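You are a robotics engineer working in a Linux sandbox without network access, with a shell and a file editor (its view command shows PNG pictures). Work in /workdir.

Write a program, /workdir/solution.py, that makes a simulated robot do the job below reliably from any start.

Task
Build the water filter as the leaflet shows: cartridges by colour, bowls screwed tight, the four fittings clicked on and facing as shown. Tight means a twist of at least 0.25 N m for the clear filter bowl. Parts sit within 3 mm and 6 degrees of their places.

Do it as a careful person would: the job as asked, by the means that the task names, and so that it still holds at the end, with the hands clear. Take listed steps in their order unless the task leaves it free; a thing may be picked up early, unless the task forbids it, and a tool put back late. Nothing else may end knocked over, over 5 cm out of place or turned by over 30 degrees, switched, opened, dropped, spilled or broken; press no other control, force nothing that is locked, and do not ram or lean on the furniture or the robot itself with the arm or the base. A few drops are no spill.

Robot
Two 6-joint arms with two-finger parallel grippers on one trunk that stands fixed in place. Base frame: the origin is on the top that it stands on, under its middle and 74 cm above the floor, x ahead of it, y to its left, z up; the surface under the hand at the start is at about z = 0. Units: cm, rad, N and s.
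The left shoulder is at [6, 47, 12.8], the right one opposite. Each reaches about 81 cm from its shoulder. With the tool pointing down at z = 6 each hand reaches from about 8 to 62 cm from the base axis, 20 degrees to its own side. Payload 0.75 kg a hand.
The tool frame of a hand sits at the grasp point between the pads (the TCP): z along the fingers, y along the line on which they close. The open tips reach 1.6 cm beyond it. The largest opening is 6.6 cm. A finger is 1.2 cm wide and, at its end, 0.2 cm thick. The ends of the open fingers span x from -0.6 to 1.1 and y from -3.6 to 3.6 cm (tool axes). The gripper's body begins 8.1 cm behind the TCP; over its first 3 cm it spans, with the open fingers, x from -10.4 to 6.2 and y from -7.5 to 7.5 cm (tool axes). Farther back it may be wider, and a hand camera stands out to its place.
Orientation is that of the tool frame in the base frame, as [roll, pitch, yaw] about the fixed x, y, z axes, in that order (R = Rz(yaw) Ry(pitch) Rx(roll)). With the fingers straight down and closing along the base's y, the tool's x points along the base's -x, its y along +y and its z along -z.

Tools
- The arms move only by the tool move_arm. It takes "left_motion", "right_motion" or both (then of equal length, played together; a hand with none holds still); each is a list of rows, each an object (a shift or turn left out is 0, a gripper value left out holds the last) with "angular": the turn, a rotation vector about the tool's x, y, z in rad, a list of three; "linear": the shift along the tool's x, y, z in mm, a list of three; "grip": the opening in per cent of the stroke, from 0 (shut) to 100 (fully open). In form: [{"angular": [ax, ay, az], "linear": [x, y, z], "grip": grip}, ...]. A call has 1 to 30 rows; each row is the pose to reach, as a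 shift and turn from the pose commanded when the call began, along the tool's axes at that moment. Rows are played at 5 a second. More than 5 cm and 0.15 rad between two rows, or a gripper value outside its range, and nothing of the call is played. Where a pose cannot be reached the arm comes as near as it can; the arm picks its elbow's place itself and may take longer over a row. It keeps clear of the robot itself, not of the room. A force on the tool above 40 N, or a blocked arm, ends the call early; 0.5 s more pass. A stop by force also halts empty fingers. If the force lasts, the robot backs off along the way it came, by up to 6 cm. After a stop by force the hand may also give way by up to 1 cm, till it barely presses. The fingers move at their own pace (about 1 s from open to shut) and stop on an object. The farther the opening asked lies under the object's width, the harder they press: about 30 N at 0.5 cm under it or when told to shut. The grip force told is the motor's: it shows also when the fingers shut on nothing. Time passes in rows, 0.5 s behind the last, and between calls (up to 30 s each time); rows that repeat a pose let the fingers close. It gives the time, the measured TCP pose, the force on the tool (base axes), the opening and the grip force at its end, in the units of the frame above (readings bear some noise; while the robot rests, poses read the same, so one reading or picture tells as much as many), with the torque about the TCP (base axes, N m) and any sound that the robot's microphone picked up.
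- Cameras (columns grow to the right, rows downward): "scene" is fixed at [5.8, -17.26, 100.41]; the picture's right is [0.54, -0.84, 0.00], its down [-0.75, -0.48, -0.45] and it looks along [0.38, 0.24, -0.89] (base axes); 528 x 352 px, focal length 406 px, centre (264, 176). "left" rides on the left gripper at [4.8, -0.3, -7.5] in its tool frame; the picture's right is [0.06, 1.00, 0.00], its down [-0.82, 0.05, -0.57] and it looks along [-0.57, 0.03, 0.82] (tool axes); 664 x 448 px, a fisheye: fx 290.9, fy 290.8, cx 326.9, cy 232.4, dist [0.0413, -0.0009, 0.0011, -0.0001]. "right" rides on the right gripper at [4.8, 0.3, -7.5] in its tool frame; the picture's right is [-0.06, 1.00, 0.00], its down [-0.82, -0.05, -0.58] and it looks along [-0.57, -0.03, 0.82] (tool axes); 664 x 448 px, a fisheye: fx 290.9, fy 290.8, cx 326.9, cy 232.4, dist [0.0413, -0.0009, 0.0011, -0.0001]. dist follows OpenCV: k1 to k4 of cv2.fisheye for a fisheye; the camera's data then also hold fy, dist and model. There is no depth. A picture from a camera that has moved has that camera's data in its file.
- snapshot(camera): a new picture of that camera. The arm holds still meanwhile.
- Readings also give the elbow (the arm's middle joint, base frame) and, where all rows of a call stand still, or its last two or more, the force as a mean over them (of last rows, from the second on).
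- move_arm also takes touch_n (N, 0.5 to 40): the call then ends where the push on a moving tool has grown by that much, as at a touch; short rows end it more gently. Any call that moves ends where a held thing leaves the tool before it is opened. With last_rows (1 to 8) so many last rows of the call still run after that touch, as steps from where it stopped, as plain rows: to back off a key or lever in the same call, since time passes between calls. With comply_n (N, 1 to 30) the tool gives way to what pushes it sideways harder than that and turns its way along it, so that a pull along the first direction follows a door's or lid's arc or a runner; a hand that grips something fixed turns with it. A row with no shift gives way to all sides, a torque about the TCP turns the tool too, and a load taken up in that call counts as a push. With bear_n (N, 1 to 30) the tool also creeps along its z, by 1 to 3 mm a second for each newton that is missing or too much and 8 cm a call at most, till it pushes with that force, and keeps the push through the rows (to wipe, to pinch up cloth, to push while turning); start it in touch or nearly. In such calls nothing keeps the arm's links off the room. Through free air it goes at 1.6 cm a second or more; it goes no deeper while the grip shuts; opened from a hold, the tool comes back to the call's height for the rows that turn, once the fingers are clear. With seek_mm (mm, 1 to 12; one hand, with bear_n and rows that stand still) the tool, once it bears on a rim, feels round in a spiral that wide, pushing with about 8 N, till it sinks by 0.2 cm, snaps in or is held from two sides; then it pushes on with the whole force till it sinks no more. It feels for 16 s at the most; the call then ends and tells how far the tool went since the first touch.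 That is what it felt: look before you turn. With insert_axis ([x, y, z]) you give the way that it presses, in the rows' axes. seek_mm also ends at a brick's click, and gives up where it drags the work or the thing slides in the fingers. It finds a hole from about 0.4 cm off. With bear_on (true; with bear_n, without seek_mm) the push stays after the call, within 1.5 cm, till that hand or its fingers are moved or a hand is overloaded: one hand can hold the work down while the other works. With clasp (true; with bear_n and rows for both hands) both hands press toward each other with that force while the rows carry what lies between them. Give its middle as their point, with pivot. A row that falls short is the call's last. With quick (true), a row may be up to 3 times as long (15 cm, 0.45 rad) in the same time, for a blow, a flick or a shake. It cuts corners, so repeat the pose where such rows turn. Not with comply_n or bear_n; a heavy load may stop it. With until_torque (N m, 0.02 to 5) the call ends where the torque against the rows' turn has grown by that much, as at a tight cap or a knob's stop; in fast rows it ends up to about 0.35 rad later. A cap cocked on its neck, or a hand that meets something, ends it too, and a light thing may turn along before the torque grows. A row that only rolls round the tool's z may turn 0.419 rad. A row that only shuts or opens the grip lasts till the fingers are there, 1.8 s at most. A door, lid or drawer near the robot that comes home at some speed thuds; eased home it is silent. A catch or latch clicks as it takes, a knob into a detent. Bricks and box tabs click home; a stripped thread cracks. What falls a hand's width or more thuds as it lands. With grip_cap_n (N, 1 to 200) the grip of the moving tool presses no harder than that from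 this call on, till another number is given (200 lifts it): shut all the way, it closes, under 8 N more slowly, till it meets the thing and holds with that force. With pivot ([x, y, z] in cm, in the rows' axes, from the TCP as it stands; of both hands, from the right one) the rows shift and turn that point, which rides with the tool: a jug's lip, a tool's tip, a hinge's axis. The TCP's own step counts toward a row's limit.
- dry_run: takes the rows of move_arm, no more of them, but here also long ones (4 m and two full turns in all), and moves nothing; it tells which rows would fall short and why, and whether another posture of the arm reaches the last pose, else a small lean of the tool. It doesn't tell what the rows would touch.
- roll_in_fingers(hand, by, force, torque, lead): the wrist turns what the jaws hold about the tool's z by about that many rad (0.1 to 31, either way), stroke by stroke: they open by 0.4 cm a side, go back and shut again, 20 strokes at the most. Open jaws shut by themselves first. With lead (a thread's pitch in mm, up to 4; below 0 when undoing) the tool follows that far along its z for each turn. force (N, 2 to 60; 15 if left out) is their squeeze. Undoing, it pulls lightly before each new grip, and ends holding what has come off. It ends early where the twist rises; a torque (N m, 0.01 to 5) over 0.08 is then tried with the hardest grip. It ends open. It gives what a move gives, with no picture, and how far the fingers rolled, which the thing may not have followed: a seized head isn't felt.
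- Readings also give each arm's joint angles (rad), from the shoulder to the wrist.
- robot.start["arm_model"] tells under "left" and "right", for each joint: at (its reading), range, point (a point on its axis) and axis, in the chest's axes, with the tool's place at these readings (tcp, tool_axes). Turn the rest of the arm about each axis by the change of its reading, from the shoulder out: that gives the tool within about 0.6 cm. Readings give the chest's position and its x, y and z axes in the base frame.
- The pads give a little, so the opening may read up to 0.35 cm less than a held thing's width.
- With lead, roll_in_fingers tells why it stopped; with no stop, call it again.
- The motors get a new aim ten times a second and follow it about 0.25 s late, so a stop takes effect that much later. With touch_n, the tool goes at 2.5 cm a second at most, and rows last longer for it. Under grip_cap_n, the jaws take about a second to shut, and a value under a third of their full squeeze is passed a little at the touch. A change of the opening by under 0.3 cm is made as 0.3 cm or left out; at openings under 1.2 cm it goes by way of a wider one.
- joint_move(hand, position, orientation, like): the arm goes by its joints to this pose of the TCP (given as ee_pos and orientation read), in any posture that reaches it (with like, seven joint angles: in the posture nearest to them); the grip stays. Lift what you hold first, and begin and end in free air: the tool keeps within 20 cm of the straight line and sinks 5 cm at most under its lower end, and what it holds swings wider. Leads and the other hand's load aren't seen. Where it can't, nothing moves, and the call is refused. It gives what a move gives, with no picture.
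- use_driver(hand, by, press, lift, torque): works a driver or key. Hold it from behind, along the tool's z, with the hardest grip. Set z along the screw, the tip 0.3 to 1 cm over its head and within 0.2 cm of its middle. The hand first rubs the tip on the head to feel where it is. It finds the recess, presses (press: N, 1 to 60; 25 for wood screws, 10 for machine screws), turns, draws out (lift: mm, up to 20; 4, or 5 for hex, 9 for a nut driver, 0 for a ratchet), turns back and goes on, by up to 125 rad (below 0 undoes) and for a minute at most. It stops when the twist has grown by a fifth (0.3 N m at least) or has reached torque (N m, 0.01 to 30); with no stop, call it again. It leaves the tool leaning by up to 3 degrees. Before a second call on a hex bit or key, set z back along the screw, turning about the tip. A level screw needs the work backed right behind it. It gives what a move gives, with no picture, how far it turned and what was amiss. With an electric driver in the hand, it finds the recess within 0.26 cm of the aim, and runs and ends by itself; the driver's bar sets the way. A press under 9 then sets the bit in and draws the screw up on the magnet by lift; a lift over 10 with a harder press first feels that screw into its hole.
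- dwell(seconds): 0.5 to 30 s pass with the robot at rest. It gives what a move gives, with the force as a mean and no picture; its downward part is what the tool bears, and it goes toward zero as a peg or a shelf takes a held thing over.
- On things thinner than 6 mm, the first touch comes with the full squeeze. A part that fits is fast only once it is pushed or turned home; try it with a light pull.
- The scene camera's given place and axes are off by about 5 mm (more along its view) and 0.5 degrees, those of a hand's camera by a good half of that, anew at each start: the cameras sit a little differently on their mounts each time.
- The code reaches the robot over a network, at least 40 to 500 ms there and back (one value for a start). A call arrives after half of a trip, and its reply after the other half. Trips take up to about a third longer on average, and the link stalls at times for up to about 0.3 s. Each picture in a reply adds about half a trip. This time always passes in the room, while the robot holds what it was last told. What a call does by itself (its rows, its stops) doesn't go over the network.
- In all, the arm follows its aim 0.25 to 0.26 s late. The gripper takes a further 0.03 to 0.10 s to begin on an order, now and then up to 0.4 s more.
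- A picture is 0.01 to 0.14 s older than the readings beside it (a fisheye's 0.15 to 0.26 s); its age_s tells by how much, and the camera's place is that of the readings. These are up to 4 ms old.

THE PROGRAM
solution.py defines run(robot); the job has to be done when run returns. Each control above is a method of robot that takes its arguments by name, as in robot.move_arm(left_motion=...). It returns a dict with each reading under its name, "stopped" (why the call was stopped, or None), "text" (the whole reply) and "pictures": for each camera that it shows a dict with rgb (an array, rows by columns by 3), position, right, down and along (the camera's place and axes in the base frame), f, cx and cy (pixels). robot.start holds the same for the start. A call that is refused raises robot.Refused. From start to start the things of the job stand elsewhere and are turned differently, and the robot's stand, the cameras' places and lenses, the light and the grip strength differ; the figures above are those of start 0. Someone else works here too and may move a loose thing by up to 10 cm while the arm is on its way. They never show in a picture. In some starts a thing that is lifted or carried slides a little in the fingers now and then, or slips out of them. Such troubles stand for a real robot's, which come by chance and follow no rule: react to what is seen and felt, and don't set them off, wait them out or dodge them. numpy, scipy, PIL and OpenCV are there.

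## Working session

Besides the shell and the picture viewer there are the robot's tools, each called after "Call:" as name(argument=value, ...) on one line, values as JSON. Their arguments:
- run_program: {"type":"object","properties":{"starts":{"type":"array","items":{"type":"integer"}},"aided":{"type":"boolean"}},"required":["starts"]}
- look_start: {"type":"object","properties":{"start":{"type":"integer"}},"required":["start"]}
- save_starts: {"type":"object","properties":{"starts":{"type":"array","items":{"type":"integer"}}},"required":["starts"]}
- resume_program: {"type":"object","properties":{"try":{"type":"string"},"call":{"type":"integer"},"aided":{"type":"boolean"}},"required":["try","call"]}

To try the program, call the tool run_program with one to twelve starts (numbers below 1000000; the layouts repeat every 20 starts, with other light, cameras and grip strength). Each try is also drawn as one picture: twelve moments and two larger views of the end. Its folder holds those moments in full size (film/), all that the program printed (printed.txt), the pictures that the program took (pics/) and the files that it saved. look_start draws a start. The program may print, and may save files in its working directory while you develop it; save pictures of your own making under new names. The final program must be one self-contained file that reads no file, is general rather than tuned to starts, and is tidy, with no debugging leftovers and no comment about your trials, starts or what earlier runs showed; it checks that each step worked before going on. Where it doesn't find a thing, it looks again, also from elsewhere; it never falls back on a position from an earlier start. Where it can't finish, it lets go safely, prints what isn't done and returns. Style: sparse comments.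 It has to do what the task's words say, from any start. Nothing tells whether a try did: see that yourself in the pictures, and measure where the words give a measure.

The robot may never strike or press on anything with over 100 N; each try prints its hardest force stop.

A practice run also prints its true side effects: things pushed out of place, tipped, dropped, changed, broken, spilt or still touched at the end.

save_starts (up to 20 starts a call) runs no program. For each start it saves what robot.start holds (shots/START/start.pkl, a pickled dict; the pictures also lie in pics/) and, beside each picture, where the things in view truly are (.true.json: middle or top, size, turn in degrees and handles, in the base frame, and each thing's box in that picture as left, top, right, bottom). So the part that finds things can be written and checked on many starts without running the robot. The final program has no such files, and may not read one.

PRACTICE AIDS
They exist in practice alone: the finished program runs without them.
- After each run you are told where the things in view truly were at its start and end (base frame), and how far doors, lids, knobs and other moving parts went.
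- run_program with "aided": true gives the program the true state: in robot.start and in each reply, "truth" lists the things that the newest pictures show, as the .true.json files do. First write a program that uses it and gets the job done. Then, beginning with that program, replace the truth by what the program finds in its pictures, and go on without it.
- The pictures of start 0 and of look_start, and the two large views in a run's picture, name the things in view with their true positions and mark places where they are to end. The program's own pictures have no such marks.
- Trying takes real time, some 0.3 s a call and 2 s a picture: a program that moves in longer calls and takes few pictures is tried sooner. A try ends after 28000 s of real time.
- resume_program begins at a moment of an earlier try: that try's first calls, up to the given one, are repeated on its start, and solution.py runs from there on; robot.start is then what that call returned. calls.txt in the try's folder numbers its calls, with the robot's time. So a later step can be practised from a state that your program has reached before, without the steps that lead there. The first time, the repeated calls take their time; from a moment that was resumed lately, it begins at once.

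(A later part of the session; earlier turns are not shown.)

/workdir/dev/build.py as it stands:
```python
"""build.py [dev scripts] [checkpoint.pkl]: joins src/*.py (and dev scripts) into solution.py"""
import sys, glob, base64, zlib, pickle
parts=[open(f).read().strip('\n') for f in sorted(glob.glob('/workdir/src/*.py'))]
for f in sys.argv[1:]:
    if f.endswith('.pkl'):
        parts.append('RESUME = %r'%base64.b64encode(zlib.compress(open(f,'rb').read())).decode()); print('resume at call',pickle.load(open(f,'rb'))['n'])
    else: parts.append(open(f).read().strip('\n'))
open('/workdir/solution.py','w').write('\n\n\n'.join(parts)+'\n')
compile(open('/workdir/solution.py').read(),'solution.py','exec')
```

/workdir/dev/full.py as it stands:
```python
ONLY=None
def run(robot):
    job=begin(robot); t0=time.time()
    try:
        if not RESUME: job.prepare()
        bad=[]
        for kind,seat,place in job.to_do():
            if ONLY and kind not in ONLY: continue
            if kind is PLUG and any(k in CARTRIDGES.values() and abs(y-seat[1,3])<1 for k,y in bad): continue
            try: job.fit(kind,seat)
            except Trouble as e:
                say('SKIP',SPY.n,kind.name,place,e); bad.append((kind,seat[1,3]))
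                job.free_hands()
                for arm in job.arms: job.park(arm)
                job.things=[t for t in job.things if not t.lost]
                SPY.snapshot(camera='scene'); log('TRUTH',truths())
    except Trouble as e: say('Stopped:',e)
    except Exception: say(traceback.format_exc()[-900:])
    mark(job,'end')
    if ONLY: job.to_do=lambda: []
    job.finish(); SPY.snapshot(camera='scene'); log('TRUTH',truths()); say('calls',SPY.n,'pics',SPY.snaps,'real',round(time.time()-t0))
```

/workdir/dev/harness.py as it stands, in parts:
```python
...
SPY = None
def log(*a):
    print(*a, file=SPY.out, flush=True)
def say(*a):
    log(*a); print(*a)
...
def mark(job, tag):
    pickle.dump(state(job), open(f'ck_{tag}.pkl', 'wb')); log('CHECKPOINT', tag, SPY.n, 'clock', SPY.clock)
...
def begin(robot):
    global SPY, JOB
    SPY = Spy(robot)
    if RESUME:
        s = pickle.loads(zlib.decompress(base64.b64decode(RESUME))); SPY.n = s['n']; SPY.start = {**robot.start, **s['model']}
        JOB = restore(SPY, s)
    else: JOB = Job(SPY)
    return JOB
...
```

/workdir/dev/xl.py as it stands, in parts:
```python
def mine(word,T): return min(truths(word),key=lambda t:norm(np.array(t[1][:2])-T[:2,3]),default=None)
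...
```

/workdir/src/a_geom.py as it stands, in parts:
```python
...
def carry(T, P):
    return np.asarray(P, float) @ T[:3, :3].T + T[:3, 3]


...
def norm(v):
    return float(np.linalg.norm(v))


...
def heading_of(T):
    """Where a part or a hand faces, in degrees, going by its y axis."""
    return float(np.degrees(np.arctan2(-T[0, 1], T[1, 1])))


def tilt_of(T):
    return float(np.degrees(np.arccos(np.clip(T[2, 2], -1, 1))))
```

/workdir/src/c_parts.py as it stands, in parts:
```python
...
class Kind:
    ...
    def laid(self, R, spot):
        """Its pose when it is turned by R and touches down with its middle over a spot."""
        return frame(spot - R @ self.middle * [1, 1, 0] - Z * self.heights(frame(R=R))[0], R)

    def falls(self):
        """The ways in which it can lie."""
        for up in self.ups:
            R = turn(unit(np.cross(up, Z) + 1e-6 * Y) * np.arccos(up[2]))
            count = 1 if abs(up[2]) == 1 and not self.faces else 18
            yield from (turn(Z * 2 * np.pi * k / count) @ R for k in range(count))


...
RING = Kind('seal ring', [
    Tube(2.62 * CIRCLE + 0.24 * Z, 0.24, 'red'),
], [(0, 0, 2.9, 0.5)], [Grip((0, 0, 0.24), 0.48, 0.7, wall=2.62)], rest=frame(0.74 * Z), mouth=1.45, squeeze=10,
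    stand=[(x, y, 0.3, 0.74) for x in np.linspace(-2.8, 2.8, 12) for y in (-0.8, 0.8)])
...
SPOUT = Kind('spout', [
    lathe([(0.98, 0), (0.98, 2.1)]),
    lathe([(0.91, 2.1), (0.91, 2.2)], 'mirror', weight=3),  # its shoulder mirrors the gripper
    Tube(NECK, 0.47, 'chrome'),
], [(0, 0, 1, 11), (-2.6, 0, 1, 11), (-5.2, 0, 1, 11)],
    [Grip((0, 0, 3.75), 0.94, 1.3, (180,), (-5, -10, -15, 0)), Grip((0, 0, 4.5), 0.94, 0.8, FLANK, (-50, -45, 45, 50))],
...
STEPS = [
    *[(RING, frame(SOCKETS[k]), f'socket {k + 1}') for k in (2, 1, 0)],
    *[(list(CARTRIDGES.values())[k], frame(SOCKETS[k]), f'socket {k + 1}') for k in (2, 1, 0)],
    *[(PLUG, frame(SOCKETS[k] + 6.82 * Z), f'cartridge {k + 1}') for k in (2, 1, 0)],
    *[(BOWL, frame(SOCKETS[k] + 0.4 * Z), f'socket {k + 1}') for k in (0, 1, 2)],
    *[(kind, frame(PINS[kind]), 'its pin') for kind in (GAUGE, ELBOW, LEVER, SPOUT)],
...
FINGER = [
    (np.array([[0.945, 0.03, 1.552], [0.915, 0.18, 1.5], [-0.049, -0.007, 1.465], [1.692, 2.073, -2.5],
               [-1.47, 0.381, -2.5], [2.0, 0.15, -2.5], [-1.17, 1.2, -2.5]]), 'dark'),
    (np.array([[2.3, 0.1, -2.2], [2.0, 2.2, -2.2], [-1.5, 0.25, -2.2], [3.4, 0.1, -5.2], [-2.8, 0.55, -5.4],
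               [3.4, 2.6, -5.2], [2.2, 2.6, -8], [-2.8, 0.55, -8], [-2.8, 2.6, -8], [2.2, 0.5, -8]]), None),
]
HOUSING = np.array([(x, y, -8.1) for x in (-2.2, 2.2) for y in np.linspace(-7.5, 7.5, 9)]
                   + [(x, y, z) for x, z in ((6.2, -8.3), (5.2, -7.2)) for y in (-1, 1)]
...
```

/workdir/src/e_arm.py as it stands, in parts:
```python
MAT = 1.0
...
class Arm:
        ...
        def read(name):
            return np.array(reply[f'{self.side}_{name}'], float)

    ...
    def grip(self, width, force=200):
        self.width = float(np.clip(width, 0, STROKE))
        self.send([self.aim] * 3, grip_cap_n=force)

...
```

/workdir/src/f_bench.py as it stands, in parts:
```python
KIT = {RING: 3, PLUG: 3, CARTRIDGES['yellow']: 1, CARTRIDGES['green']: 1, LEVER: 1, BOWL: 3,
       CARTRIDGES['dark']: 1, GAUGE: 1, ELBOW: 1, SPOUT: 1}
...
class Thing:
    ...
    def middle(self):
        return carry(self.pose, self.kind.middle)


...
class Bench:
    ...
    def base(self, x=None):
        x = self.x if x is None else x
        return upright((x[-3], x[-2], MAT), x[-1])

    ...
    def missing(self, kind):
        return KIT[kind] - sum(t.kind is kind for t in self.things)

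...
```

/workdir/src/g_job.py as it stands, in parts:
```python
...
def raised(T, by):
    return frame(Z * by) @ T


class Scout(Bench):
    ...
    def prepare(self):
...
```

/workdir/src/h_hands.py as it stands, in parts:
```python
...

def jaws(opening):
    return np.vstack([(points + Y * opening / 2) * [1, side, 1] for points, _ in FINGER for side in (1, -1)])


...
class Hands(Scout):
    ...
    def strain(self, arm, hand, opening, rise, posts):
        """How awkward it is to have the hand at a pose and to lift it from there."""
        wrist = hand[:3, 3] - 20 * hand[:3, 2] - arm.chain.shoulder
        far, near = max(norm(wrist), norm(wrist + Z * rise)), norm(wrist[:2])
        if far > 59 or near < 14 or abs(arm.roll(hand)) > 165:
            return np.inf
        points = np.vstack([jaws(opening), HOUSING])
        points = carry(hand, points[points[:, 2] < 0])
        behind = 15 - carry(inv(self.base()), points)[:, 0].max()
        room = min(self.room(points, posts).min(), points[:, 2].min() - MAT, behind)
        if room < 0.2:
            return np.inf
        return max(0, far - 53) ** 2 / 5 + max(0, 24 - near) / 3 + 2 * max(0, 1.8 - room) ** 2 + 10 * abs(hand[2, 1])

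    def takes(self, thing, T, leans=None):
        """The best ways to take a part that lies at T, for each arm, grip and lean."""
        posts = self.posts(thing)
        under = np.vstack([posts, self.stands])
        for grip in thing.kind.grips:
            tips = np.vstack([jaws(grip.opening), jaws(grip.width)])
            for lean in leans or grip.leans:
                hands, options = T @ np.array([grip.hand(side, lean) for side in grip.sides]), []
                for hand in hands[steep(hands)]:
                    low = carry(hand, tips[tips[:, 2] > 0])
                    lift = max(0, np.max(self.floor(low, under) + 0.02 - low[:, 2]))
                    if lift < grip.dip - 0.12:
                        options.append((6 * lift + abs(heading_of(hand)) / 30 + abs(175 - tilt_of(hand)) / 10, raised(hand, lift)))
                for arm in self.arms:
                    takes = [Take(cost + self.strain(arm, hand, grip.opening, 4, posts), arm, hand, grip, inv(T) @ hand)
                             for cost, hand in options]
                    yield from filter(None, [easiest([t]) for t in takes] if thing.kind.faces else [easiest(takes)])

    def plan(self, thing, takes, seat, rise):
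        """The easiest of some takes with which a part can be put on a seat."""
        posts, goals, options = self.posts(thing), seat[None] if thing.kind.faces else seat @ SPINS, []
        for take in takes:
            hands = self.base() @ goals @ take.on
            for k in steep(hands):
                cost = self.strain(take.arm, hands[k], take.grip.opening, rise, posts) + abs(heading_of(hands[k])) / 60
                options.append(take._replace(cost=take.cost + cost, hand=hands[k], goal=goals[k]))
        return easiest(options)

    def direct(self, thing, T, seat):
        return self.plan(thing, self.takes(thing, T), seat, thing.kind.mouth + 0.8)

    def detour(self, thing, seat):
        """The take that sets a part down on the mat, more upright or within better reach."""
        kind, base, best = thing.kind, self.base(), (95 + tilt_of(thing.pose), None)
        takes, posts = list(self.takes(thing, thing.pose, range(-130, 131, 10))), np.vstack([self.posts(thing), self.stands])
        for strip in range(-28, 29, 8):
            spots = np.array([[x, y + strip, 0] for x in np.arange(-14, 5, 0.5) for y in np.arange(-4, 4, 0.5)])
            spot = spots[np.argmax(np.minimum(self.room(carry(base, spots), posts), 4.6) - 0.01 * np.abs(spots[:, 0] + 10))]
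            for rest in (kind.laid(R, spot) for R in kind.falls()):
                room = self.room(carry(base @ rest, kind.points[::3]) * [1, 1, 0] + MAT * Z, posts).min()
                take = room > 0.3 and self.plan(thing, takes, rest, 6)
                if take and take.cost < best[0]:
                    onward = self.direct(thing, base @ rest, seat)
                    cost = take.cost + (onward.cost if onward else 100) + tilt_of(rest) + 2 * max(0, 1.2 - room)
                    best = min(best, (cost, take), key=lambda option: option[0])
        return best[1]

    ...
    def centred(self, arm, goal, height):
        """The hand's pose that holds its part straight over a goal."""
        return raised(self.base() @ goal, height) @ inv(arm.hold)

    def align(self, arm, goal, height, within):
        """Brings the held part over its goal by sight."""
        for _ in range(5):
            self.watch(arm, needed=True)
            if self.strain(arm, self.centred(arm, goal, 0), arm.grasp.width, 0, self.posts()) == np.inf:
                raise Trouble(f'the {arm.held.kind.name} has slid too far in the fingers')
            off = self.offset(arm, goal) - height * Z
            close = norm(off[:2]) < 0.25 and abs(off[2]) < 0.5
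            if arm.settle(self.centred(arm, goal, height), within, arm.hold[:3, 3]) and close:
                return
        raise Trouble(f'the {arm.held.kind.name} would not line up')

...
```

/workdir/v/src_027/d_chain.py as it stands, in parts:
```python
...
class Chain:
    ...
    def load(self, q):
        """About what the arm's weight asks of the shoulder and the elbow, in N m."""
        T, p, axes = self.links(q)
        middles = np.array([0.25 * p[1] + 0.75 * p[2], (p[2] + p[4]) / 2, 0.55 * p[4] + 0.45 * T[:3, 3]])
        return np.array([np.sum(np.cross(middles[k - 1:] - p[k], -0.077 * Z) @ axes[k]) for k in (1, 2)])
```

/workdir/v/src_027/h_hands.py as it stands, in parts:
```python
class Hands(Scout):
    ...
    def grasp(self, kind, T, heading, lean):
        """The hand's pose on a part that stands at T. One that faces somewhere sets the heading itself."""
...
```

```bash
cd /workdir; python3 - <<'EOF'
def sub(f,a,b,n=1):
    s=open(f).read(); assert a in s,(f,a); open(f,'w').write(s.replace(a,b) if n==0 else s.replace(a,b,n))
f='src/h_hands.py'
sub(f,'''def jaws(opening):
    return np.vstack([(points + Y * opening / 2) * [1, side, 1] for points, _ in FINGER for side in (1, -1)])
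''','''def both(points, opening):
    """Points of one finger, on both."""
    return np.vstack([(points + Y * opening / 2) * [1, side, 1] for side in (1, -1)])
''')
sub(f,"""        points = np.vstack([jaws(opening), HOUSING])
        points = carry(hand, points[points[:, 2] < 0])
""","""        points = carry(hand, np.vstack([both(SHANK, opening), HOUSING]))
""")
sub(f,"""        for grip in thing.kind.grips:
            tips = np.vstack([jaws(grip.opening), jaws(grip.width)])
""","""        for rank, grip in enumerate(thing.kind.grips):
            tips = np.vstack([both(TIP, grip.opening), both(TIP, grip.width)])
""")
sub(f,"low = carry(hand, tips[tips[:, 2] > 0])","low = carry(hand, tips)")
sub(f,"""                        options.append((6 * lift + abs(heading_of(hand)) / 30 + abs(175 - tilt_of(hand)) / 10, raised(hand, lift)))
""","""                        cost = 12 * rank + 6 * lift + abs(heading_of(hand)) / 30 + abs(175 - tilt_of(hand)) / 10
                        options.append((cost, raised(hand, lift)))
""")
sub(f,'''    def plan(self, thing, takes, seat, rise):
        """The easiest of some takes with which a part can be put on a seat."""''','''    def plan(self, thing, takes, seat, low, high):
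        """The easiest of some takes with which a part can be held between two heights over a seat."""''')
sub(f,"hands = self.base() @ goals @ take.on","hands = raised(self.base(), low) @ goals @ take.on")
sub(f,"take.grip.opening, rise, posts)","take.grip.opening, high - low, posts)")
sub(f,"return self.plan(thing, self.takes(thing, T), seat, thing.kind.mouth + 0.8)","return self.plan(thing, self.takes(thing, T), seat, 1.9 * (thing.kind is RING), thing.kind.mouth + 0.8)")
s=open(f).read()
a=s.index("        for strip in range(-28"); b=s.index("        return best[1]")
s=s[:a]+'''        strips = np.array([[[x, y + strip, 0] for x in np.arange(-14, 5, 0.5) for y in np.arange(-4, 4, 0.5)] for strip in range(-28, 29, 8)])
        spots = [s[np.argmax(np.minimum(self.room(carry(base, s), posts), 4.6) - 0.01 * np.abs(s[:, 0] + 10))] for s in strips]
        for rest in (kind.laid(R, spot) for R in kind.falls() for spot in spots):
            room = self.room(carry(base @ rest, kind.points[::3]) * [1, 1, 0] + MAT * Z, posts).min()
            take = room > 0.3 and tilt_of(rest) < best[0] and self.plan(thing, takes, rest, 0, 6)
            if take and take.cost + tilt_of(rest) < best[0]:
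                onward = self.direct(thing, base @ rest, seat)
                cost = take.cost + (onward.cost if onward else 100) + tilt_of(rest) + 2 * max(0, 1.2 - room)
                best = min(best, (cost, take), key=lambda option: option[0])
'''+s[b:]
open(f,'w').write(s)
sub(f,"self.centred(arm, goal, 0), arm.grasp.width, 0,","self.centred(arm, goal, height), arm.grasp.width, 0,")
sub('src/c_parts.py',"HOUSING =","""TIP = np.array([(x, y, z) for y in (0, 0.25) for x, z in ((0.95, 1.55), (0.6, 1.52), (0.3, 1.5), (-0.05, 1.47), (1.05, 1.15),
                                                          (-0.2, 1.07), (1.15, 0.75), (-0.35, 0.67), (1.35, 0), (-0.6, 0))])
SHANK = np.vstack([FINGER[0][0][3:], FINGER[1][0]])
HOUSING =""")
EOF
python3 dev/plans.py 0 1 2 3 4 5 6 7 8 9 10 11 12 13 14 15 16 17 18 19 > /tmp/plans.txt; grep -E "start|ring 3" /tmp/plans.txt | paste - - | cut -c1-200; grep -E "bowl 1" /tmp/plans.txt | cut -c1-200; grep -c None /tmp/plans.txt; grep spout /tmp/plans.txt | sort | uniq | head -30
```

```text
start 0 [40.4  -2.5   0.02]	   seal ring 3 <5.8 left g0 lean 45 side 10 hand h-49 l45 0.3s
start 1 [34.7  -2.5  -0.05]	   seal ring 3 <4.5 left g0 lean 40 side 10 hand h-43 l40 0.3s
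start 2 [39.8  -0.6   0.03]	   seal ring 3 <4.8 left g0 lean 40 side 0 hand h-38 l40 0.3s
start 3 [34.3 -3.6  0. ]	   seal ring 3 <4.8 left g0 lean 40 side -0 hand h-50 l40 0.3s
start 4 [39.9   0.3  -0.03]	   seal ring 3 <4.5 left g0 lean 40 side -0 hand h-32 l40 0.3s
start 5 [35.9  -3.4   0.02]	   seal ring 3 <5.1 left g0 lean 40 side -0 hand h-49 l40 0.3s
start 6 [39.8  -0.4  -0.02]	   seal ring 3 <4.7 left g0 lean 40 side 0 hand h-41 l40 0.3s
start 7 [34.7  -3.4   0.03]	   seal ring 3 <4.8 left g0 lean 40 side 0 hand h-48 l40 0.3s
start 8 [35.   -4.5   0.03]	   seal ring 3 <5.3 left g0 lean 45 side 10 hand h-48 l45 0.3s
start 9 [31.4   0.5   0.02]	   seal ring 3 <3.0 left g0 lean 30 side -0 hand h-29 l30 0.3s
start 10 [39.5   1.4  -0.02]	   seal ring 3 <4.0 left g0 lean 35 side 0 hand h-41 l35 0.2s
start 11 [39.4  -2.5   0.03]	   seal ring 3 <5.5 left g0 lean 45 side 10 hand h-48 l45 0.3s
start 12 [35.9  -3.9   0.03]	   seal ring 3 <5.3 left g0 lean 45 side 10 hand h-48 l45 0.3s
start 13 [31.6  1.   0. ]	   seal ring 3 <2.8 left g0 lean 25 side -0 hand h-30 l25 0.3s
start 14 [39.2  -2.4  -0.05]	   seal ring 3 <5.3 left g0 lean 45 side 10 hand h-53 l45 0.2s
start 15 [35.2  -3.8   0.05]	   seal ring 3 <5.2 left g0 lean 40 side -0 hand h-47 l40 0.3s
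start 16 [33.8 -3.   0. ]	   seal ring 3 <4.5 left g0 lean 40 side -0 hand h-40 l40 0.3s
start 17 [34.5  -5.    0.03]	   seal ring 3 <5.4 left g0 lean 45 side 10 hand h-48 l45 0.3s
start 18 [34.7  -2.8   0.03]	   seal ring 3 <4.6 left g0 lean 40 side 0 hand h-38 l40 0.3s
start 19 [41.3  -2.3  -0.02]	   seal ring 3 <5.9 left g0 lean 45 side 10 hand h-51 l45 0.2s
   bowl 1 VIA<2.0 right g7 lean 20 side -0 hand h21 l20 goal [-10.5   4.    0. ]t0h20> <3.0 left g7 lean 30 side -20 hand h-19 l30 (left 10 25 -105) 26.2s
   bowl 1 <6.8 right g7 lean 35 side 0 hand h57 l35 (left 0 45 -85) 1.3s
   bowl 1 VIA<2.3 right g7 lean 20 side 0 hand h42 l20 goal [-10.5   4.    0. ]t0h40> <2.5 left g7 lean 25 side -40 hand h-18 l25 (left 0 40 -90) 26.9s
   bowl 1 <5.4 right g7 lean 35 side -0 hand h60 l35 (left 0 45 -85) 1.2s
   bowl 1 VIA<0.6 right g7 lean 10 side -0 hand h-2 l10 goal [-10.  -5.   0.]t0h0> <3.4 left g7 lean 30 side -10 hand h-2 l30 (left 0 45 -85) 22.1s
   bowl 1 <6.4 right g7 lean 35 side -0 hand h51 l35 (left 0 40 -90) 1.0s
   bowl 1 VIA<0.6 right g7 lean 10 side 0 hand h-1 l10 goal [-10.  -5.   0.]t0h0> <3.5 left g7 lean 30 side -20 hand h-11 l30 (left 0 45 -85) 26.7s
   bowl 1 <5.7 right g7 lean 35 side 0 hand h52 l35 (left 0 40 -90) 1.2s
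   bowl 1 <4.9 right g7 lean 35 side 0 hand h52 l35 (left 0 40 -90) 1.1s
   bowl 1 VIA<2.1 right g7 lean 20 side -0 hand h31 l20 goal [-10.5   4.    0. ]t0h30> <0.7 left g7 lean 5 side -30 hand h1 l5 (left 0 40 -90) 27.0s
   bowl 1 VIA<0.6 right g7 lean 10 side 0 hand h-1 l10 goal [-10.  -5.   0.]t0h0> <2.9 left g7 lean 25 side -20 hand h-11 l25 (left 0 45 -85) 23.0s
   bowl 1 VIA<1.9 right g7 lean 20 side 0 hand h22 l20 goal [-10.5   4.    0. ]t0h20> <2.8 left g7 lean 25 side -20 hand h-28 l25 (left 5 30 -100) 25.8s
   bowl 1 <5.9 right g7 lean 35 side 0 hand h52 l35 (left 0 40 -90) 1.0s
   bowl 1 VIA<2.2 right g7 lean 20 side -0 hand h40 l20 goal [-10.5   4.    0. ]t0h40> <0.6 left g7 lean 5 side -40 hand h0 l5 (left 0 45 -85) 25.9s
   bowl 1 VIA<2.1 right g7 lean 20 side 0 hand h27 l20 goal [-10.5   4.    0. ]t0h30> <3.0 left g7 lean 30 side -30 hand h-23 l30 (left 5 20 -110) 25.6s
   bowl 1 <5.6 right g7 lean 35 side -0 hand h53 l35 (left 0 40 -90) 1.1s
   bowl 1 <5.6 right g7 lean 35 side -0 hand h60 l35 (left 0 45 -85) 1.2s
   bowl 1 <4.5 right g7 lean 35 side 0 hand h52 l35 (left 0 40 -90) 1.0s
   bowl 1 <6.3 right g7 lean 35 side 0 hand h52 l35 (left 0 40 -90) 1.2s
   bowl 1 VIA<2.2 right g7 lean 20 side 0 hand h29 l20 goal [-10.5   4.    0. ]t0h30> <3.1 left g7 lean 30 side -30 hand h-31 l30 (left 15 20 -110) 23.9s
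0
   spout n <10.0 right g12 lean 5 side 180 hand h-177 l5 0.0s
   spout n <10.0 right g12 lean 5 side 180 hand h-178 l5 0.0s
   spout n <10.0 right g12 lean 5 side 180 hand h-179 l5 0.0s
   spout n <10.0 right g12 lean 5 side 180 hand h180 l5 0.0s
   spout n <9.8 right g12 lean 5 side 180 hand h177 l5 0.0s
   spout n <9.9 right g12 lean 5 side 180 hand h178 l5 0.0s
   spout n <9.9 right g12 lean 5 side 180 hand h179 l5 0.0s
```

```bash
cd /workdir; cat > dev/x_prep.py <<'EOF'
def run(robot):
    job=begin(robot); t0=time.time(); c0=time.process_time()
    try: job.prepare()
    except Trouble as e: say('Stopped:',e)
    except Exception: say(traceback.format_exc()[-900:])
    mark(job,'end'); SPY.snapshot(camera='scene')
    errs=[(t.kind.name[-5:],(t.middle()-mine(t.kind.name.split()[-1],t.pose)[1]).round(1)) for t in job.things if t.kind is not SPOUT and mine(t.kind.name.split()[-1],t.pose)]
    log(errs)
    say('missing',[k.name for k in KIT if job.missing(k)],'worst',max([norm(e[:2]) for _,e in errs],default=0),'calls',SPY.n,'real',round(time.time()-t0),'cpu',round(time.process_time()-c0))
EOF
python3 dev/build.py dev/harness.py dev/xl.py dev/x_prep.py
```

```text
(no output)
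```

Call:
run_program(starts=[7,13,14,15], aided=true)

```text
start 7: the program ran to its end; ended at 105 s after 44 calls; force stops 0; side effects: none; picture: runs/028_start7/film.png
truly, at the start (base frame, cm): water filter base middle [34.7, -3.4, 3.3], turned -88.0 degrees; red seal ring middle [20.8, 29.7, 2.0], turned -88.0 degrees; yellow filter cartridge middle [37.5, 22.7, 4.9], turned -88.0 degrees; blue end plug middle [29.3, 29.9, 2.3], turned -88.0 degrees; red seal ring middle [21.0, 22.2, 2.0], turned -88.0 degrees; black filter cartridge middle [37.3, 30.2, 4.9], turned -88.0 degrees; blue end plug middle [29.5, 22.4, 2.3], turned -88.0 degrees; red seal ring middle [21.2, 14.7, 2.0], turned -88.0 degrees; green filter cartridge middle [37.7, 15.2, 4.9], turned -88.0 degrees; blue end plug middle [29.7, 14.9, 2.3], turned -88.0 degrees; clear filter bowl middle [38.3, -23.3, 5.8], turned -88.0 degrees; clear filter bowl middle [38.6, -33.3, 5.8], turned -88.0 degrees; clear filter bowl middle [29.7, -37.1, 5.8], turned -88.0 degrees; grey inlet elbow middle [21.5, 5.0, 2.6], turned -88.0 degrees; filter gauge middle [21.8, -4.8, 3.7], turned -88.0 degrees; red filter lever middle [22.1, -13.3, 2.5], turned -88.0 degrees
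truly, at the end (base frame, cm): water filter base middle [34.7, -3.4, 3.3], turned -88.0 degrees; red seal ring middle [20.8, 29.7, 2.0], turned -88.0 degrees; yellow filter cartridge middle [37.5, 22.7, 4.9], turned -88.0 degrees; blue end plug middle [29.3, 29.9, 2.3], turned -88.0 degrees; red seal ring middle [21.0, 22.2, 2.0], turned -88.0 degrees; black filter cartridge middle [37.3, 30.2, 4.9], turned -88.0 degrees; blue end plug middle [29.5, 22.4, 2.3], turned -88.0 degrees; red seal ring middle [21.2, 14.7, 2.0], turned -88.0 degrees; green filter cartridge middle [37.7, 15.2, 4.9], turned -88.0 degrees; blue end plug middle [29.7, 14.9, 2.3], turned -88.0 degrees; clear filter bowl middle [38.3, -23.3, 5.8], turned -88.0 degrees; clear filter bowl middle [38.6, -33.3, 5.8], turned -88.0 degrees; clear filter bowl middle [29.7, -37.1, 5.8], turned -88.0 degrees; grey inlet elbow middle [21.5, 5.0, 2.6], turned -88.0 degrees; filter gauge middle [21.8, -4.8, 3.7], turned -88.0 degrees; red filter lever middle [22.1, -13.3, 2.5], turned -88.0 degrees
missing [] worst 0.447213595499958 calls 44 real 112 cpu 16

start 13: the program ran to its end; ended at 104 s after 44 calls; force stops 0; side effects: none; picture: runs/028_start13/film.png
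truly, at the start (base frame, cm): water filter base middle [31.6, 1.0, 3.3], turned -90.0 degrees; red seal ring middle [18.5, 34.5, 2.0], turned -90.0 degrees; yellow filter cartridge middle [35.0, 27.0, 4.9], turned -90.0 degrees; blue end plug middle [27.0, 34.5, 2.3], turned -90.0 degrees; red seal ring middle [18.5, 27.0, 2.0], turned -90.0 degrees; black filter cartridge middle [35.0, 34.5, 4.9], turned -90.0 degrees; blue end plug middle [27.0, 27.0, 2.3], turned -90.0 degrees; red seal ring middle [18.6, 19.5, 2.0], turned -90.0 degrees; green filter cartridge middle [35.1, 19.5, 4.9], turned -90.0 degrees; blue end plug middle [27.1, 19.5, 2.3], turned -90.0 degrees; clear filter bowl middle [34.6, -19.0, 5.8], turned -90.0 degrees; clear filter bowl middle [34.6, -29.0, 5.8], turned -90.0 degrees; clear filter bowl middle [25.7, -32.5, 5.8], turned -90.0 degrees; grey inlet elbow middle [18.6, 9.8, 2.6], turned -90.0 degrees; filter gauge middle [18.6, 0.0, 3.7], turned -90.0 degrees; red filter lever middle [18.7, -8.5, 2.5], turned -90.0 degrees
truly, at the end (base frame, cm): water filter base middle [31.6, 1.0, 3.3], turned -90.0 degrees; red seal ring middle [18.5, 34.5, 2.0], turned -90.0 degrees; yellow filter cartridge middle [35.0, 27.0, 4.9], turned -90.0 degrees; blue end plug middle [27.0, 34.5, 2.3], turned -90.0 degrees; red seal ring middle [18.5, 27.0, 2.0], turned -90.0 degrees; black filter cartridge middle [35.0, 34.5, 4.9], turned -90.0 degrees; blue end plug middle [27.0, 27.0, 2.3], turned -90.0 degrees; red seal ring middle [18.6, 19.5, 2.0], turned -90.0 degrees; green filter cartridge middle [35.1, 19.5, 4.9], turned -90.0 degrees; blue end plug middle [27.1, 19.5, 2.3], turned -90.0 degrees; clear filter bowl middle [34.6, -19.0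, 5.8], turned -90.0 degrees; clear filter bowl middle [34.6, -29.0, 5.8], turned -90.0 degrees; clear filter bowl middle [25.7, -32.5, 5.8], turned -90.0 degrees; grey inlet elbow middle [18.6, 9.8, 2.6], turned -90.0 degrees; filter gauge middle [18.6, 0.0, 3.7], turned -90.0 degrees; red filter lever middle [18.7, -8.5, 2.5], turned -90.0 degrees
missing [] worst 0.8062257748298549 calls 44 real 111 cpu 15

start 14: the program ran to its end; ended at 109 s after 44 calls; force stops 0; side effects: none; picture: runs/028_start14/film.png
truly, at the start (base frame, cm): water filter base middle [39.2, -2.4, 3.3], turned -93.0 degrees; red seal ring middle [28.0, 31.8, 2.0], turned -93.0 degrees; yellow filter cartridge middle [44.1, 23.4, 4.9], turned -93.0 degrees; blue end plug middle [36.5, 31.3, 2.3], turned -93.0 degrees; red seal ring middle [27.6, 24.3, 2.0], turned -93.0 degrees; black filter cartridge middle [44.5, 30.9, 4.9], turned -93.0 degrees; blue end plug middle [36.1, 23.8, 2.3], turned -93.0 degrees; red seal ring middle [27.2, 16.8, 2.0], turned -93.0 degrees; green filter cartridge middle [43.7, 15.9, 4.9], turned -93.0 degrees; blue end plug middle [35.7, 16.3, 2.3], turned -93.0 degrees; clear filter bowl middle [41.1, -22.5, 5.8], turned -93.0 degrees; clear filter bowl middle [40.6, -32.5, 5.8], turned -93.0 degrees; clear filter bowl middle [31.4, -35.5, 5.8], turned -93.0 degrees; grey inlet elbow middle [26.7, 7.1, 2.6], turned -93.0 degrees; filter gauge middle [26.2, -2.7, 3.7], turned -93.0 degrees; red filter lever middle [25.8, -11.2, 2.5], turned -93.0 degrees
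truly, at the end (base frame, cm): water filter base middle [39.2, -2.4, 3.3], turned -93.0 degrees; red seal ring middle [28.0, 31.8, 2.0], turned -93.0 degrees; yellow filter cartridge middle [44.1, 23.4, 4.9], turned -93.0 degrees; blue end plug middle [36.5, 31.3, 2.3], turned -93.0 degrees; red seal ring middle [27.6, 24.3, 2.0], turned -93.0 degrees; black filter cartridge middle [44.5, 30.9, 4.9], turned -93.0 degrees; blue end plug middle [36.1, 23.8, 2.3], turned -93.0 degrees; red seal ring middle [27.2, 16.8, 2.0], turned -93.0 degrees; green filter cartridge middle [43.7, 15.9, 4.9], turned -93.0 degrees; blue end plug middle [35.7, 16.3, 2.3], turned -93.0 degrees; clear filter bowl middle [41.1, -22.5, 5.8], turned -93.0 degrees; clear filter bowl middle [40.6, -32.5, 5.8], turned -93.0 degrees; clear filter bowl middle [31.4, -35.5, 5.8], turned -93.0 degrees; grey inlet elbow middle [26.7, 7.1, 2.6], turned -93.0 degrees; filter gauge middle [26.2, -2.7, 3.7], turned -93.0 degrees; red filter lever middle [25.8, -11.2, 2.5], turned -93.0 degrees
missing [] worst 0.7071067811865475 calls 44 real 114 cpu 15

start 15: the program ran to its end; ended at 100 s after 44 calls; force stops 0; side effects: none; picture: runs/028_start15/film.png
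truly, at the start (base frame, cm): water filter base middle [35.2, -3.8, 3.3], turned -87.0 degrees; red seal ring middle [20.7, 29.1, 2.0], turned -87.0 degrees; yellow filter cartridge middle [37.5, 22.3, 4.9], turned -87.0 degrees; blue end plug middle [29.2, 29.4, 2.3], turned -87.0 degrees; red seal ring middle [21.0, 21.6, 2.0], turned -87.0 degrees; black filter cartridge middle [37.2, 29.8, 4.9], turned -87.0 degrees; blue end plug middle [29.5, 22.0, 2.3], turned -87.0 degrees; red seal ring middle [21.4, 14.1, 2.0], turned -87.0 degrees; green filter cartridge middle [37.8, 14.8, 4.9], turned -87.0 degrees; blue end plug middle [29.8, 14.5, 2.3], turned -87.0 degrees; clear filter bowl middle [39.1, -23.7, 5.8], turned -87.0 degrees; clear filter bowl middle [39.5, -33.7, 5.8], turned -87.0 degrees; clear filter bowl middle [30.7, -37.6, 5.8], turned -87.0 degrees; grey inlet elbow middle [21.8, 4.4, 2.6], turned -87.0 degrees; filter gauge middle [22.2, -5.4, 3.7], turned -87.0 degrees; red filter lever middle [22.7, -13.9, 2.5], turned -87.0 degrees
truly, at the end (base frame, cm): water filter base middle [35.2, -3.8, 3.3], turned -87.0 degrees; red seal ring middle [20.7, 29.1, 2.0], turned -87.0 degrees; yellow filter cartridge middle [37.5, 22.3, 4.9], turned -87.0 degrees; blue end plug middle [29.2, 29.4, 2.3], turned -87.0 degrees; red seal ring middle [21.0, 21.6, 2.0], turned -87.0 degrees; black filter cartridge middle [37.2, 29.8, 4.9], turned -87.0 degrees; blue end plug middle [29.5, 22.0, 2.3], turned -87.0 degrees; red seal ring middle [21.4, 14.1, 2.0], turned -87.0 degrees; green filter cartridge middle [37.8, 14.8, 4.9], turned -87.0 degrees; blue end plug middle [29.8, 14.5, 2.3], turned -87.0 degrees; clear filter bowl middle [39.1,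 -23.7, 5.8], turned -87.0 degrees; clear filter bowl middle [39.5, -33.7, 5.8], turned -87.0 degrees; clear filter bowl middle [30.7, -37.6, 5.8], turned -87.0 degrees; grey inlet elbow middle [21.8, 4.4, 2.6], turned -87.0 degrees; filter gauge middle [22.2, -5.4, 3.7], turned -87.0 degrees; red filter lever middle [22.7, -13.9, 2.5], turned -87.0 degrees
missing [] worst 0.8246211251235323 calls 44 real 110 cpu 15
```

```bash
cd /workdir; python3 - <<'EOF'
import pickle
T={tuple(pickle.load(open(f'shots/{n}/start.pkl','rb'))['left_ee_pos']):n for n in range(20)}
print(len(T))
open('dev/which.py','w').write(f'''STARTS={T!r}
def which(robot):
    p=np.array(robot.start['left_ee_pos']); return min(STARTS.items(),key=lambda kv:norm(p-kv[0]))[1]
''')
EOF
cat > dev/x_some.py <<'EOF'
_run=run
def run(robot):
    n=which(robot); keep=SOME[n]
    STEPS[:]=[STEPS[k] for k in keep]
    global ONLY; ONLY=list(KIT)
    _run(robot)
EOF
echo 'SOME={13:[0,1,2],14:[3,6],15:[9],16:[12,13],17:[14,15],19:[9]}' > /tmp/some.py
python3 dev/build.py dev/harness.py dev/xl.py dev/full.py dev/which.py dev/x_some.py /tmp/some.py
```

```text
20
```

Call:
run_program(starts=[13,14,15,16,17,19], aided=true)

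```text
start 13: the program ran to its end; ended at 230 s after 128 calls; force stops 0; side effects: none; picture: runs/029_start13/film.png
truly, at the start (base frame, cm): water filter base middle [31.6, 1.0, 3.3], turned -90.0 degrees; red seal ring middle [18.5, 34.5, 2.0], turned -90.0 degrees; yellow filter cartridge middle [35.0, 27.0, 4.9], turned -90.0 degrees; blue end plug middle [27.0, 34.5, 2.3], turned -90.0 degrees; red seal ring middle [18.5, 27.0, 2.0], turned -90.0 degrees; black filter cartridge middle [35.0, 34.5, 4.9], turned -90.0 degrees; blue end plug middle [27.0, 27.0, 2.3], turned -90.0 degrees; red seal ring middle [18.6, 19.5, 2.0], turned -90.0 degrees; green filter cartridge middle [35.1, 19.5, 4.9], turned -90.0 degrees; blue end plug middle [27.1, 19.5, 2.3], turned -90.0 degrees; clear filter bowl middle [34.6, -19.0, 5.8], turned -90.0 degrees; clear filter bowl middle [34.6, -29.0, 5.8], turned -90.0 degrees; clear filter bowl middle [25.7, -32.5, 5.8], turned -90.0 degrees; grey inlet elbow middle [18.6, 9.8, 2.6], turned -90.0 degrees; filter gauge middle [18.6, 0.0, 3.7], turned -90.0 degrees; red filter lever middle [18.7, -8.5, 2.5], turned -90.0 degrees
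truly, at the end (base frame, cm): water filter base middle [31.6, 1.0, 3.3], turned -90.0 degrees; red seal ring middle [34.0, 9.7, 3.8], turned -91.0 degrees; yellow filter cartridge middle [35.0, 27.0, 4.9], turned -90.0 degrees; blue end plug middle [27.0, 34.5, 2.3], turned -90.0 degrees; red seal ring middle [34.0, 1.1, 3.8], turned -93.0 degrees; black filter cartridge middle [35.0, 34.5, 4.9], turned -90.0 degrees; blue end plug middle [27.0, 27.0, 2.3], turned -90.0 degrees; red seal ring middle [34.0, -7.6, 3.8], turned -122.0 degrees; green filter cartridge middle [35.1, 19.5, 4.9], turned -90.0 degrees; blue end plug middle [27.1, 19.5, 2.3], turned -90.0 degrees; clear filter bowl middle [34.6, -19.0, 5.8], turned -90.0 degrees; clear filter bowl middle [34.6, -29.0, 5.8], turned -90.0 degrees; clear filter bowl middle [25.7, -32.5, 5.8], turned -90.0 degrees; grey inlet elbow middle [18.6, 9.8, 2.6], turned -90.0 degrees; filter gauge middle [18.6, 0.0, 3.7], turned -90.0 degrees; red filter lever middle [18.7, -8.5, 2.5], turned -90.0 degrees
calls 128 pics 39 real 338

start 14: the program ran to its end; ended at 222 s after 111 calls; force stops 0; side effects: none; picture: runs/029_start14/film.png
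truly, at the start (base frame, cm): water filter base middle [39.2, -2.4, 3.3], turned -93.0 degrees; red seal ring middle [28.0, 31.8, 2.0], turned -93.0 degrees; yellow filter cartridge middle [44.1, 23.4, 4.9], turned -93.0 degrees; blue end plug middle [36.5, 31.3, 2.3], turned -93.0 degrees; red seal ring middle [27.6, 24.3, 2.0], turned -93.0 degrees; black filter cartridge middle [44.5, 30.9, 4.9], turned -93.0 degrees; blue end plug middle [36.1, 23.8, 2.3], turned -93.0 degrees; red seal ring middle [27.2, 16.8, 2.0], turned -93.0 degrees; green filter cartridge middle [43.7, 15.9, 4.9], turned -93.0 degrees; blue end plug middle [35.7, 16.3, 2.3], turned -93.0 degrees; clear filter bowl middle [41.1, -22.5, 5.8], turned -93.0 degrees; clear filter bowl middle [40.6, -32.5, 5.8], turned -93.0 degrees; clear filter bowl middle [31.4, -35.5, 5.8], turned -93.0 degrees; grey inlet elbow middle [26.7, 7.1, 2.6], turned -93.0 degrees; filter gauge middle [26.2, -2.7, 3.7], turned -93.0 degrees; red filter lever middle [25.8, -11.2, 2.5], turned -93.0 degrees
truly, at the end (base frame, cm): water filter base middle [39.2, -2.4, 3.3], turned -93.0 degrees; yellow filter cartridge middle [44.1, 23.4, 4.9], turned -93.0 degrees; blue end plug middle [36.5, 31.3, 2.3], turned -93.0 degrees; red seal ring middle [27.6, 24.3, 2.0], turned -93.0 degrees; black filter cartridge middle [44.5, 30.9, 4.9], turned -93.0 degrees; blue end plug middle [36.1, 23.8, 2.3], turned -93.0 degrees; red seal ring middle [27.2, 16.8, 2.0], turned -93.0 degrees; green filter cartridge middle [41.1, -11.1, 7.5], turned -143.0 degrees; blue end plug middle [41.1, -11.0, 11.6], turned -143.0 degrees; clear filter bowl middle [41.1, -22.5, 5.8], turned -93.0 degrees; clear filter bowl middle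 [40.6, -32.5, 5.8], turned -93.0 degrees; clear filter bowl middle [31.4, -35.5, 5.8], turned -93.0 degrees; grey inlet elbow middle [26.7, 7.1, 2.6], turned -93.0 degrees; filter gauge middle [26.2, -2.7, 3.7], turned -93.0 degrees; red filter lever middle [25.8, -11.2, 2.5], turned -93.0 degrees; filter spout middle [26.1, -23.2, 6.4], turned -94.0 degrees
calls 111 pics 39 real 327

start 15: the program ran to its end; ended at 295 s after 138 calls; force stops 0; side effects: none; picture: runs/029_start15/film.png
truly, at the start (base frame, cm): water filter base middle [35.2, -3.8, 3.3], turned -87.0 degrees; red seal ring middle [20.7, 29.1, 2.0], turned -87.0 degrees; yellow filter cartridge middle [37.5, 22.3, 4.9], turned -87.0 degrees; blue end plug middle [29.2, 29.4, 2.3], turned -87.0 degrees; red seal ring middle [21.0, 21.6, 2.0], turned -87.0 degrees; black filter cartridge middle [37.2, 29.8, 4.9], turned -87.0 degrees; blue end plug middle [29.5, 22.0, 2.3], turned -87.0 degrees; red seal ring middle [21.4, 14.1, 2.0], turned -87.0 degrees; green filter cartridge middle [37.8, 14.8, 4.9], turned -87.0 degrees; blue end plug middle [29.8, 14.5, 2.3], turned -87.0 degrees; clear filter bowl middle [39.1, -23.7, 5.8], turned -87.0 degrees; clear filter bowl middle [39.5, -33.7, 5.8], turned -87.0 degrees; clear filter bowl middle [30.7, -37.6, 5.8], turned -87.0 degrees; grey inlet elbow middle [21.8, 4.4, 2.6], turned -87.0 degrees; filter gauge middle [22.2, -5.4, 3.7], turned -87.0 degrees; red filter lever middle [22.7, -13.9, 2.5], turned -87.0 degrees
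truly, at the end (base frame, cm): water filter base middle [35.2, -3.8, 3.3], turned -87.0 degrees; red seal ring middle [20.7, 29.1, 2.0], turned -87.0 degrees; yellow filter cartridge middle [37.5, 22.3, 4.9], turned -87.0 degrees; blue end plug middle [29.2, 29.4, 2.3], turned -87.0 degrees; red seal ring middle [21.0, 21.6, 2.0], turned -87.0 degrees; black filter cartridge middle [37.2, 29.8, 4.9], turned -87.0 degrees; blue end plug middle [29.5, 22.0, 2.3], turned -87.0 degrees; red seal ring middle [21.4, 14.1, 2.0], turned -87.0 degrees; green filter cartridge middle [37.8, 14.8, 4.9], turned -87.0 degrees; blue end plug middle [29.8, 14.5, 2.3], turned -87.0 degrees; clear filter bowl middle [37.2, 4.9, 8.8], turned 142.0 degrees; clear filter bowl middle [39.5, -33.6, 5.8], turned -87.0 degrees; clear filter bowl middle [30.7, -37.5, 5.8], turned -87.0 degrees; grey inlet elbow middle [21.8, 4.4, 2.6], turned -87.0 degrees; filter gauge middle [22.2, -5.4, 3.7], turned -87.0 degrees; red filter lever middle [22.7, -13.9, 2.5], turned -87.0 degrees
calls 138 pics 37 real 513

start 16: the program ran to its end; ended at 215 s after 128 calls; force stops 0; side effects: none; picture: runs/029_start16/film.png
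truly, at the start (base frame, cm): water filter base middle [33.8, -3.0, 3.3], turned -90.0 degrees; red seal ring middle [20.6, 30.5, 2.0], turned -90.0 degrees; yellow filter cartridge middle [37.1, 23.1, 4.9], turned -90.0 degrees; blue end plug middle [29.1, 30.5, 2.3], turned -90.0 degrees; red seal ring middle [20.6, 23.0, 2.0], turned -90.0 degrees; black filter cartridge middle [37.1, 30.6, 4.9], turned -90.0 degrees; blue end plug middle [29.1, 23.0, 2.3], turned -90.0 degrees; red seal ring middle [20.7, 15.5, 2.0], turned -90.0 degrees; green filter cartridge middle [37.2, 15.6, 4.9], turned -90.0 degrees; blue end plug middle [29.2, 15.5, 2.3], turned -90.0 degrees; clear filter bowl middle [36.8, -23.0, 5.8], turned -90.0 degrees; clear filter bowl middle [36.9, -33.0, 5.8], turned -90.0 degrees; clear filter bowl middle [27.9, -36.5, 5.8], turned -90.0 degrees; grey inlet elbow middle [20.7, 5.8, 2.6], turned -90.0 degrees; filter gauge middle [20.8, -4.0, 3.7], turned -90.0 degrees; red filter lever middle [20.9, -12.5, 2.5], turned -90.0 degrees
truly, at the end (base frame, cm): water filter base middle [33.8, -3.0, 3.3], turned -90.0 degrees; red seal ring middle [20.6, 30.5, 2.0], turned -90.0 degrees; yellow filter cartridge middle [37.1, 23.1, 4.9], turned -90.0 degrees; blue end plug middle [29.1, 30.5, 2.3], turned -90.0 degrees; red seal ring middle [20.6, 23.0, 2.0], turned -90.0 degrees; black filter cartridge middle [37.1, 30.6, 4.9], turned -90.0 degrees; blue end plug middle [29.1, 23.0, 2.3], turned -90.0 degrees; red seal ring middle [20.7, 15.5, 2.0], turned -90.0 degrees; green filter cartridge middle [37.2, 15.6, 4.9], turned -90.0 degrees; blue end plug middle [29.2, 15.5, 2.3], turned -90.0 degrees; clear filter bowl middle [36.8,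 -23.0, 5.8], turned -90.0 degrees; clear filter bowl middle [36.9, -33.0, 5.8], turned -90.0 degrees; clear filter bowl middle [27.9, -36.5, 5.8], turned -90.0 degrees; grey inlet elbow middle [29.3, 9.4, 5.2], turned -92.0 degrees; filter gauge middle [29.3, 1.3, 6.3], turned -90.0 degrees; red filter lever middle [20.9, -12.5, 2.5], turned -90.0 degrees
calls 128 pics 39 real 281

start 17: the program ran to its end; ended at 242 s after 125 calls; force stops 0; side effects: none; picture: runs/029_start17/film.png
truly, at the start (base frame, cm): water filter base middle [34.5, -5.0, 3.3], turned -88.0 degrees; red seal ring middle [20.4, 28.1, 2.0], turned -88.0 degrees; yellow filter cartridge middle [37.2, 21.1, 4.9], turned -88.0 degrees; blue end plug middle [28.9, 28.3, 2.3], turned -88.0 degrees; red seal ring middle [20.7, 20.6, 2.0], turned -88.0 degrees; black filter cartridge middle [36.9, 28.6, 4.9], turned -88.0 degrees; blue end plug middle [29.2, 20.8, 2.3], turned -88.0 degrees; red seal ring middle [20.9, 13.1, 2.0], turned -88.0 degrees; green filter cartridge middle [37.4, 13.6, 4.9], turned -88.0 degrees; blue end plug middle [29.4, 13.3, 2.3], turned -88.0 degrees; clear filter bowl middle [38.1, -24.9, 5.8], turned -88.0 degrees; clear filter bowl middle [38.4, -34.9, 5.8], turned -88.0 degrees; clear filter bowl middle [29.5, -38.7, 5.8], turned -88.0 degrees; grey inlet elbow middle [21.2, 3.4, 2.6], turned -88.0 degrees; filter gauge middle [21.5, -6.4, 3.7], turned -88.0 degrees; red filter lever middle [21.9, -14.9, 2.5], turned -88.0 degrees
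truly, at the end (base frame, cm): water filter base middle [34.5, -5.0, 3.3], turned -88.0 degrees; red seal ring middle [20.4, 28.1, 2.0], turned -88.0 degrees; yellow filter cartridge middle [37.2, 21.1, 4.9], turned -88.0 degrees; blue end plug middle [28.9, 28.3, 2.3], turned -88.0 degrees; red seal ring middle [20.7, 20.6, 2.0], turned -88.0 degrees; black filter cartridge middle [36.9, 28.6, 4.9], turned -88.0 degrees; blue end plug middle [29.2, 20.8, 2.3], turned -88.0 degrees; red seal ring middle [20.9, 13.1, 2.0], turned -88.0 degrees; green filter cartridge middle [37.4, 13.6, 4.9], turned -88.0 degrees; blue end plug middle [29.4, 13.3, 2.3], turned -88.0 degrees; clear filter bowl middle [38.1, -24.9, 5.8], turned -88.0 degrees; clear filter bowl middle [38.4, -34.9, 5.8], turned -88.0 degrees; clear filter bowl middle [29.5, -38.7, 5.8], turned -88.0 degrees; grey inlet elbow middle [21.2, 3.4, 2.6], turned -88.0 degrees; filter gauge middle [21.5, -6.4, 3.7], turned -88.0 degrees; red filter lever middle [29.0, -9.5, 5.1], turned -88.0 degrees
calls 125 pics 40 real 312

start 19: the program ran to its end; ended at 457 s after 199 calls; force stops 0; side effects: none; picture: runs/029_start19/film.png
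truly, at the start (base frame, cm): water filter base middle [41.3, -2.3, 3.3], turned -91.0 degrees; red seal ring middle [29.0, 31.5, 2.0], turned -91.0 degrees; yellow filter cartridge middle [45.4, 23.6, 4.9], turned -91.0 degrees; blue end plug middle [37.5, 31.3, 2.3], turned -91.0 degrees; red seal ring middle [28.9, 24.0, 2.0], turned -91.0 degrees; black filter cartridge middle [45.5, 31.1, 4.9], turned -91.0 degrees; blue end plug middle [37.4, 23.8, 2.3], turned -91.0 degrees; red seal ring middle [28.7, 16.5, 2.0], turned -91.0 degrees; green filter cartridge middle [45.2, 16.1, 4.9], turned -91.0 degrees; blue end plug middle [37.2, 16.3, 2.3], turned -91.0 degrees; clear filter bowl middle [43.9, -22.3, 5.8], turned -91.0 degrees; clear filter bowl middle [43.7, -32.3, 5.8], turned -91.0 degrees; clear filter bowl middle [34.7, -35.7, 5.8], turned -91.0 degrees; grey inlet elbow middle [28.5, 6.8, 2.6], turned -91.0 degrees; filter gauge middle [28.3, -3.0, 3.7], turned -91.0 degrees; red filter lever middle [28.3, -11.5, 2.5], turned -91.0 degrees
truly, at the end (base frame, cm): water filter base middle [41.3, -2.2, 3.3], turned -91.0 degrees; red seal ring middle [29.0, 31.5, 2.0], turned -91.0 degrees; yellow filter cartridge middle [45.4, 23.6, 4.9], turned -91.0 degrees; blue end plug middle [37.5, 31.3, 2.3], turned -91.0 degrees; red seal ring middle [28.9, 24.0, 2.0], turned -91.0 degrees; black filter cartridge middle [45.5, 31.1, 4.9], turned -91.0 degrees; blue end plug middle [37.4, 23.8, 2.3], turned -91.0 degrees; red seal ring middle [28.7, 16.5, 2.0], turned -91.0 degrees; green filter cartridge middle [45.2, 16.1, 4.9], turned -91.0 degrees; blue end plug middle [37.2, 16.3, 2.3], turned -91.0 degrees; clear filter bowl middle [43.9,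 6.4, 8.8], turned 108.0 degrees; clear filter bowl middle [43.7, -32.3, 5.8], turned -91.0 degrees; clear filter bowl middle [34.7, -35.7, 5.8], turned -91.0 degrees; grey inlet elbow middle [28.5, 6.8, 2.6], turned -91.0 degrees; filter gauge middle [28.3, -3.1, 3.7], turned -97.0 degrees; red filter lever middle [28.3, -11.5, 2.5], turned -91.0 degrees
Trying again: the bowl is not where it was.
Trying again: the bowl left the fingers.
calls 199 pics 51 real 719
```

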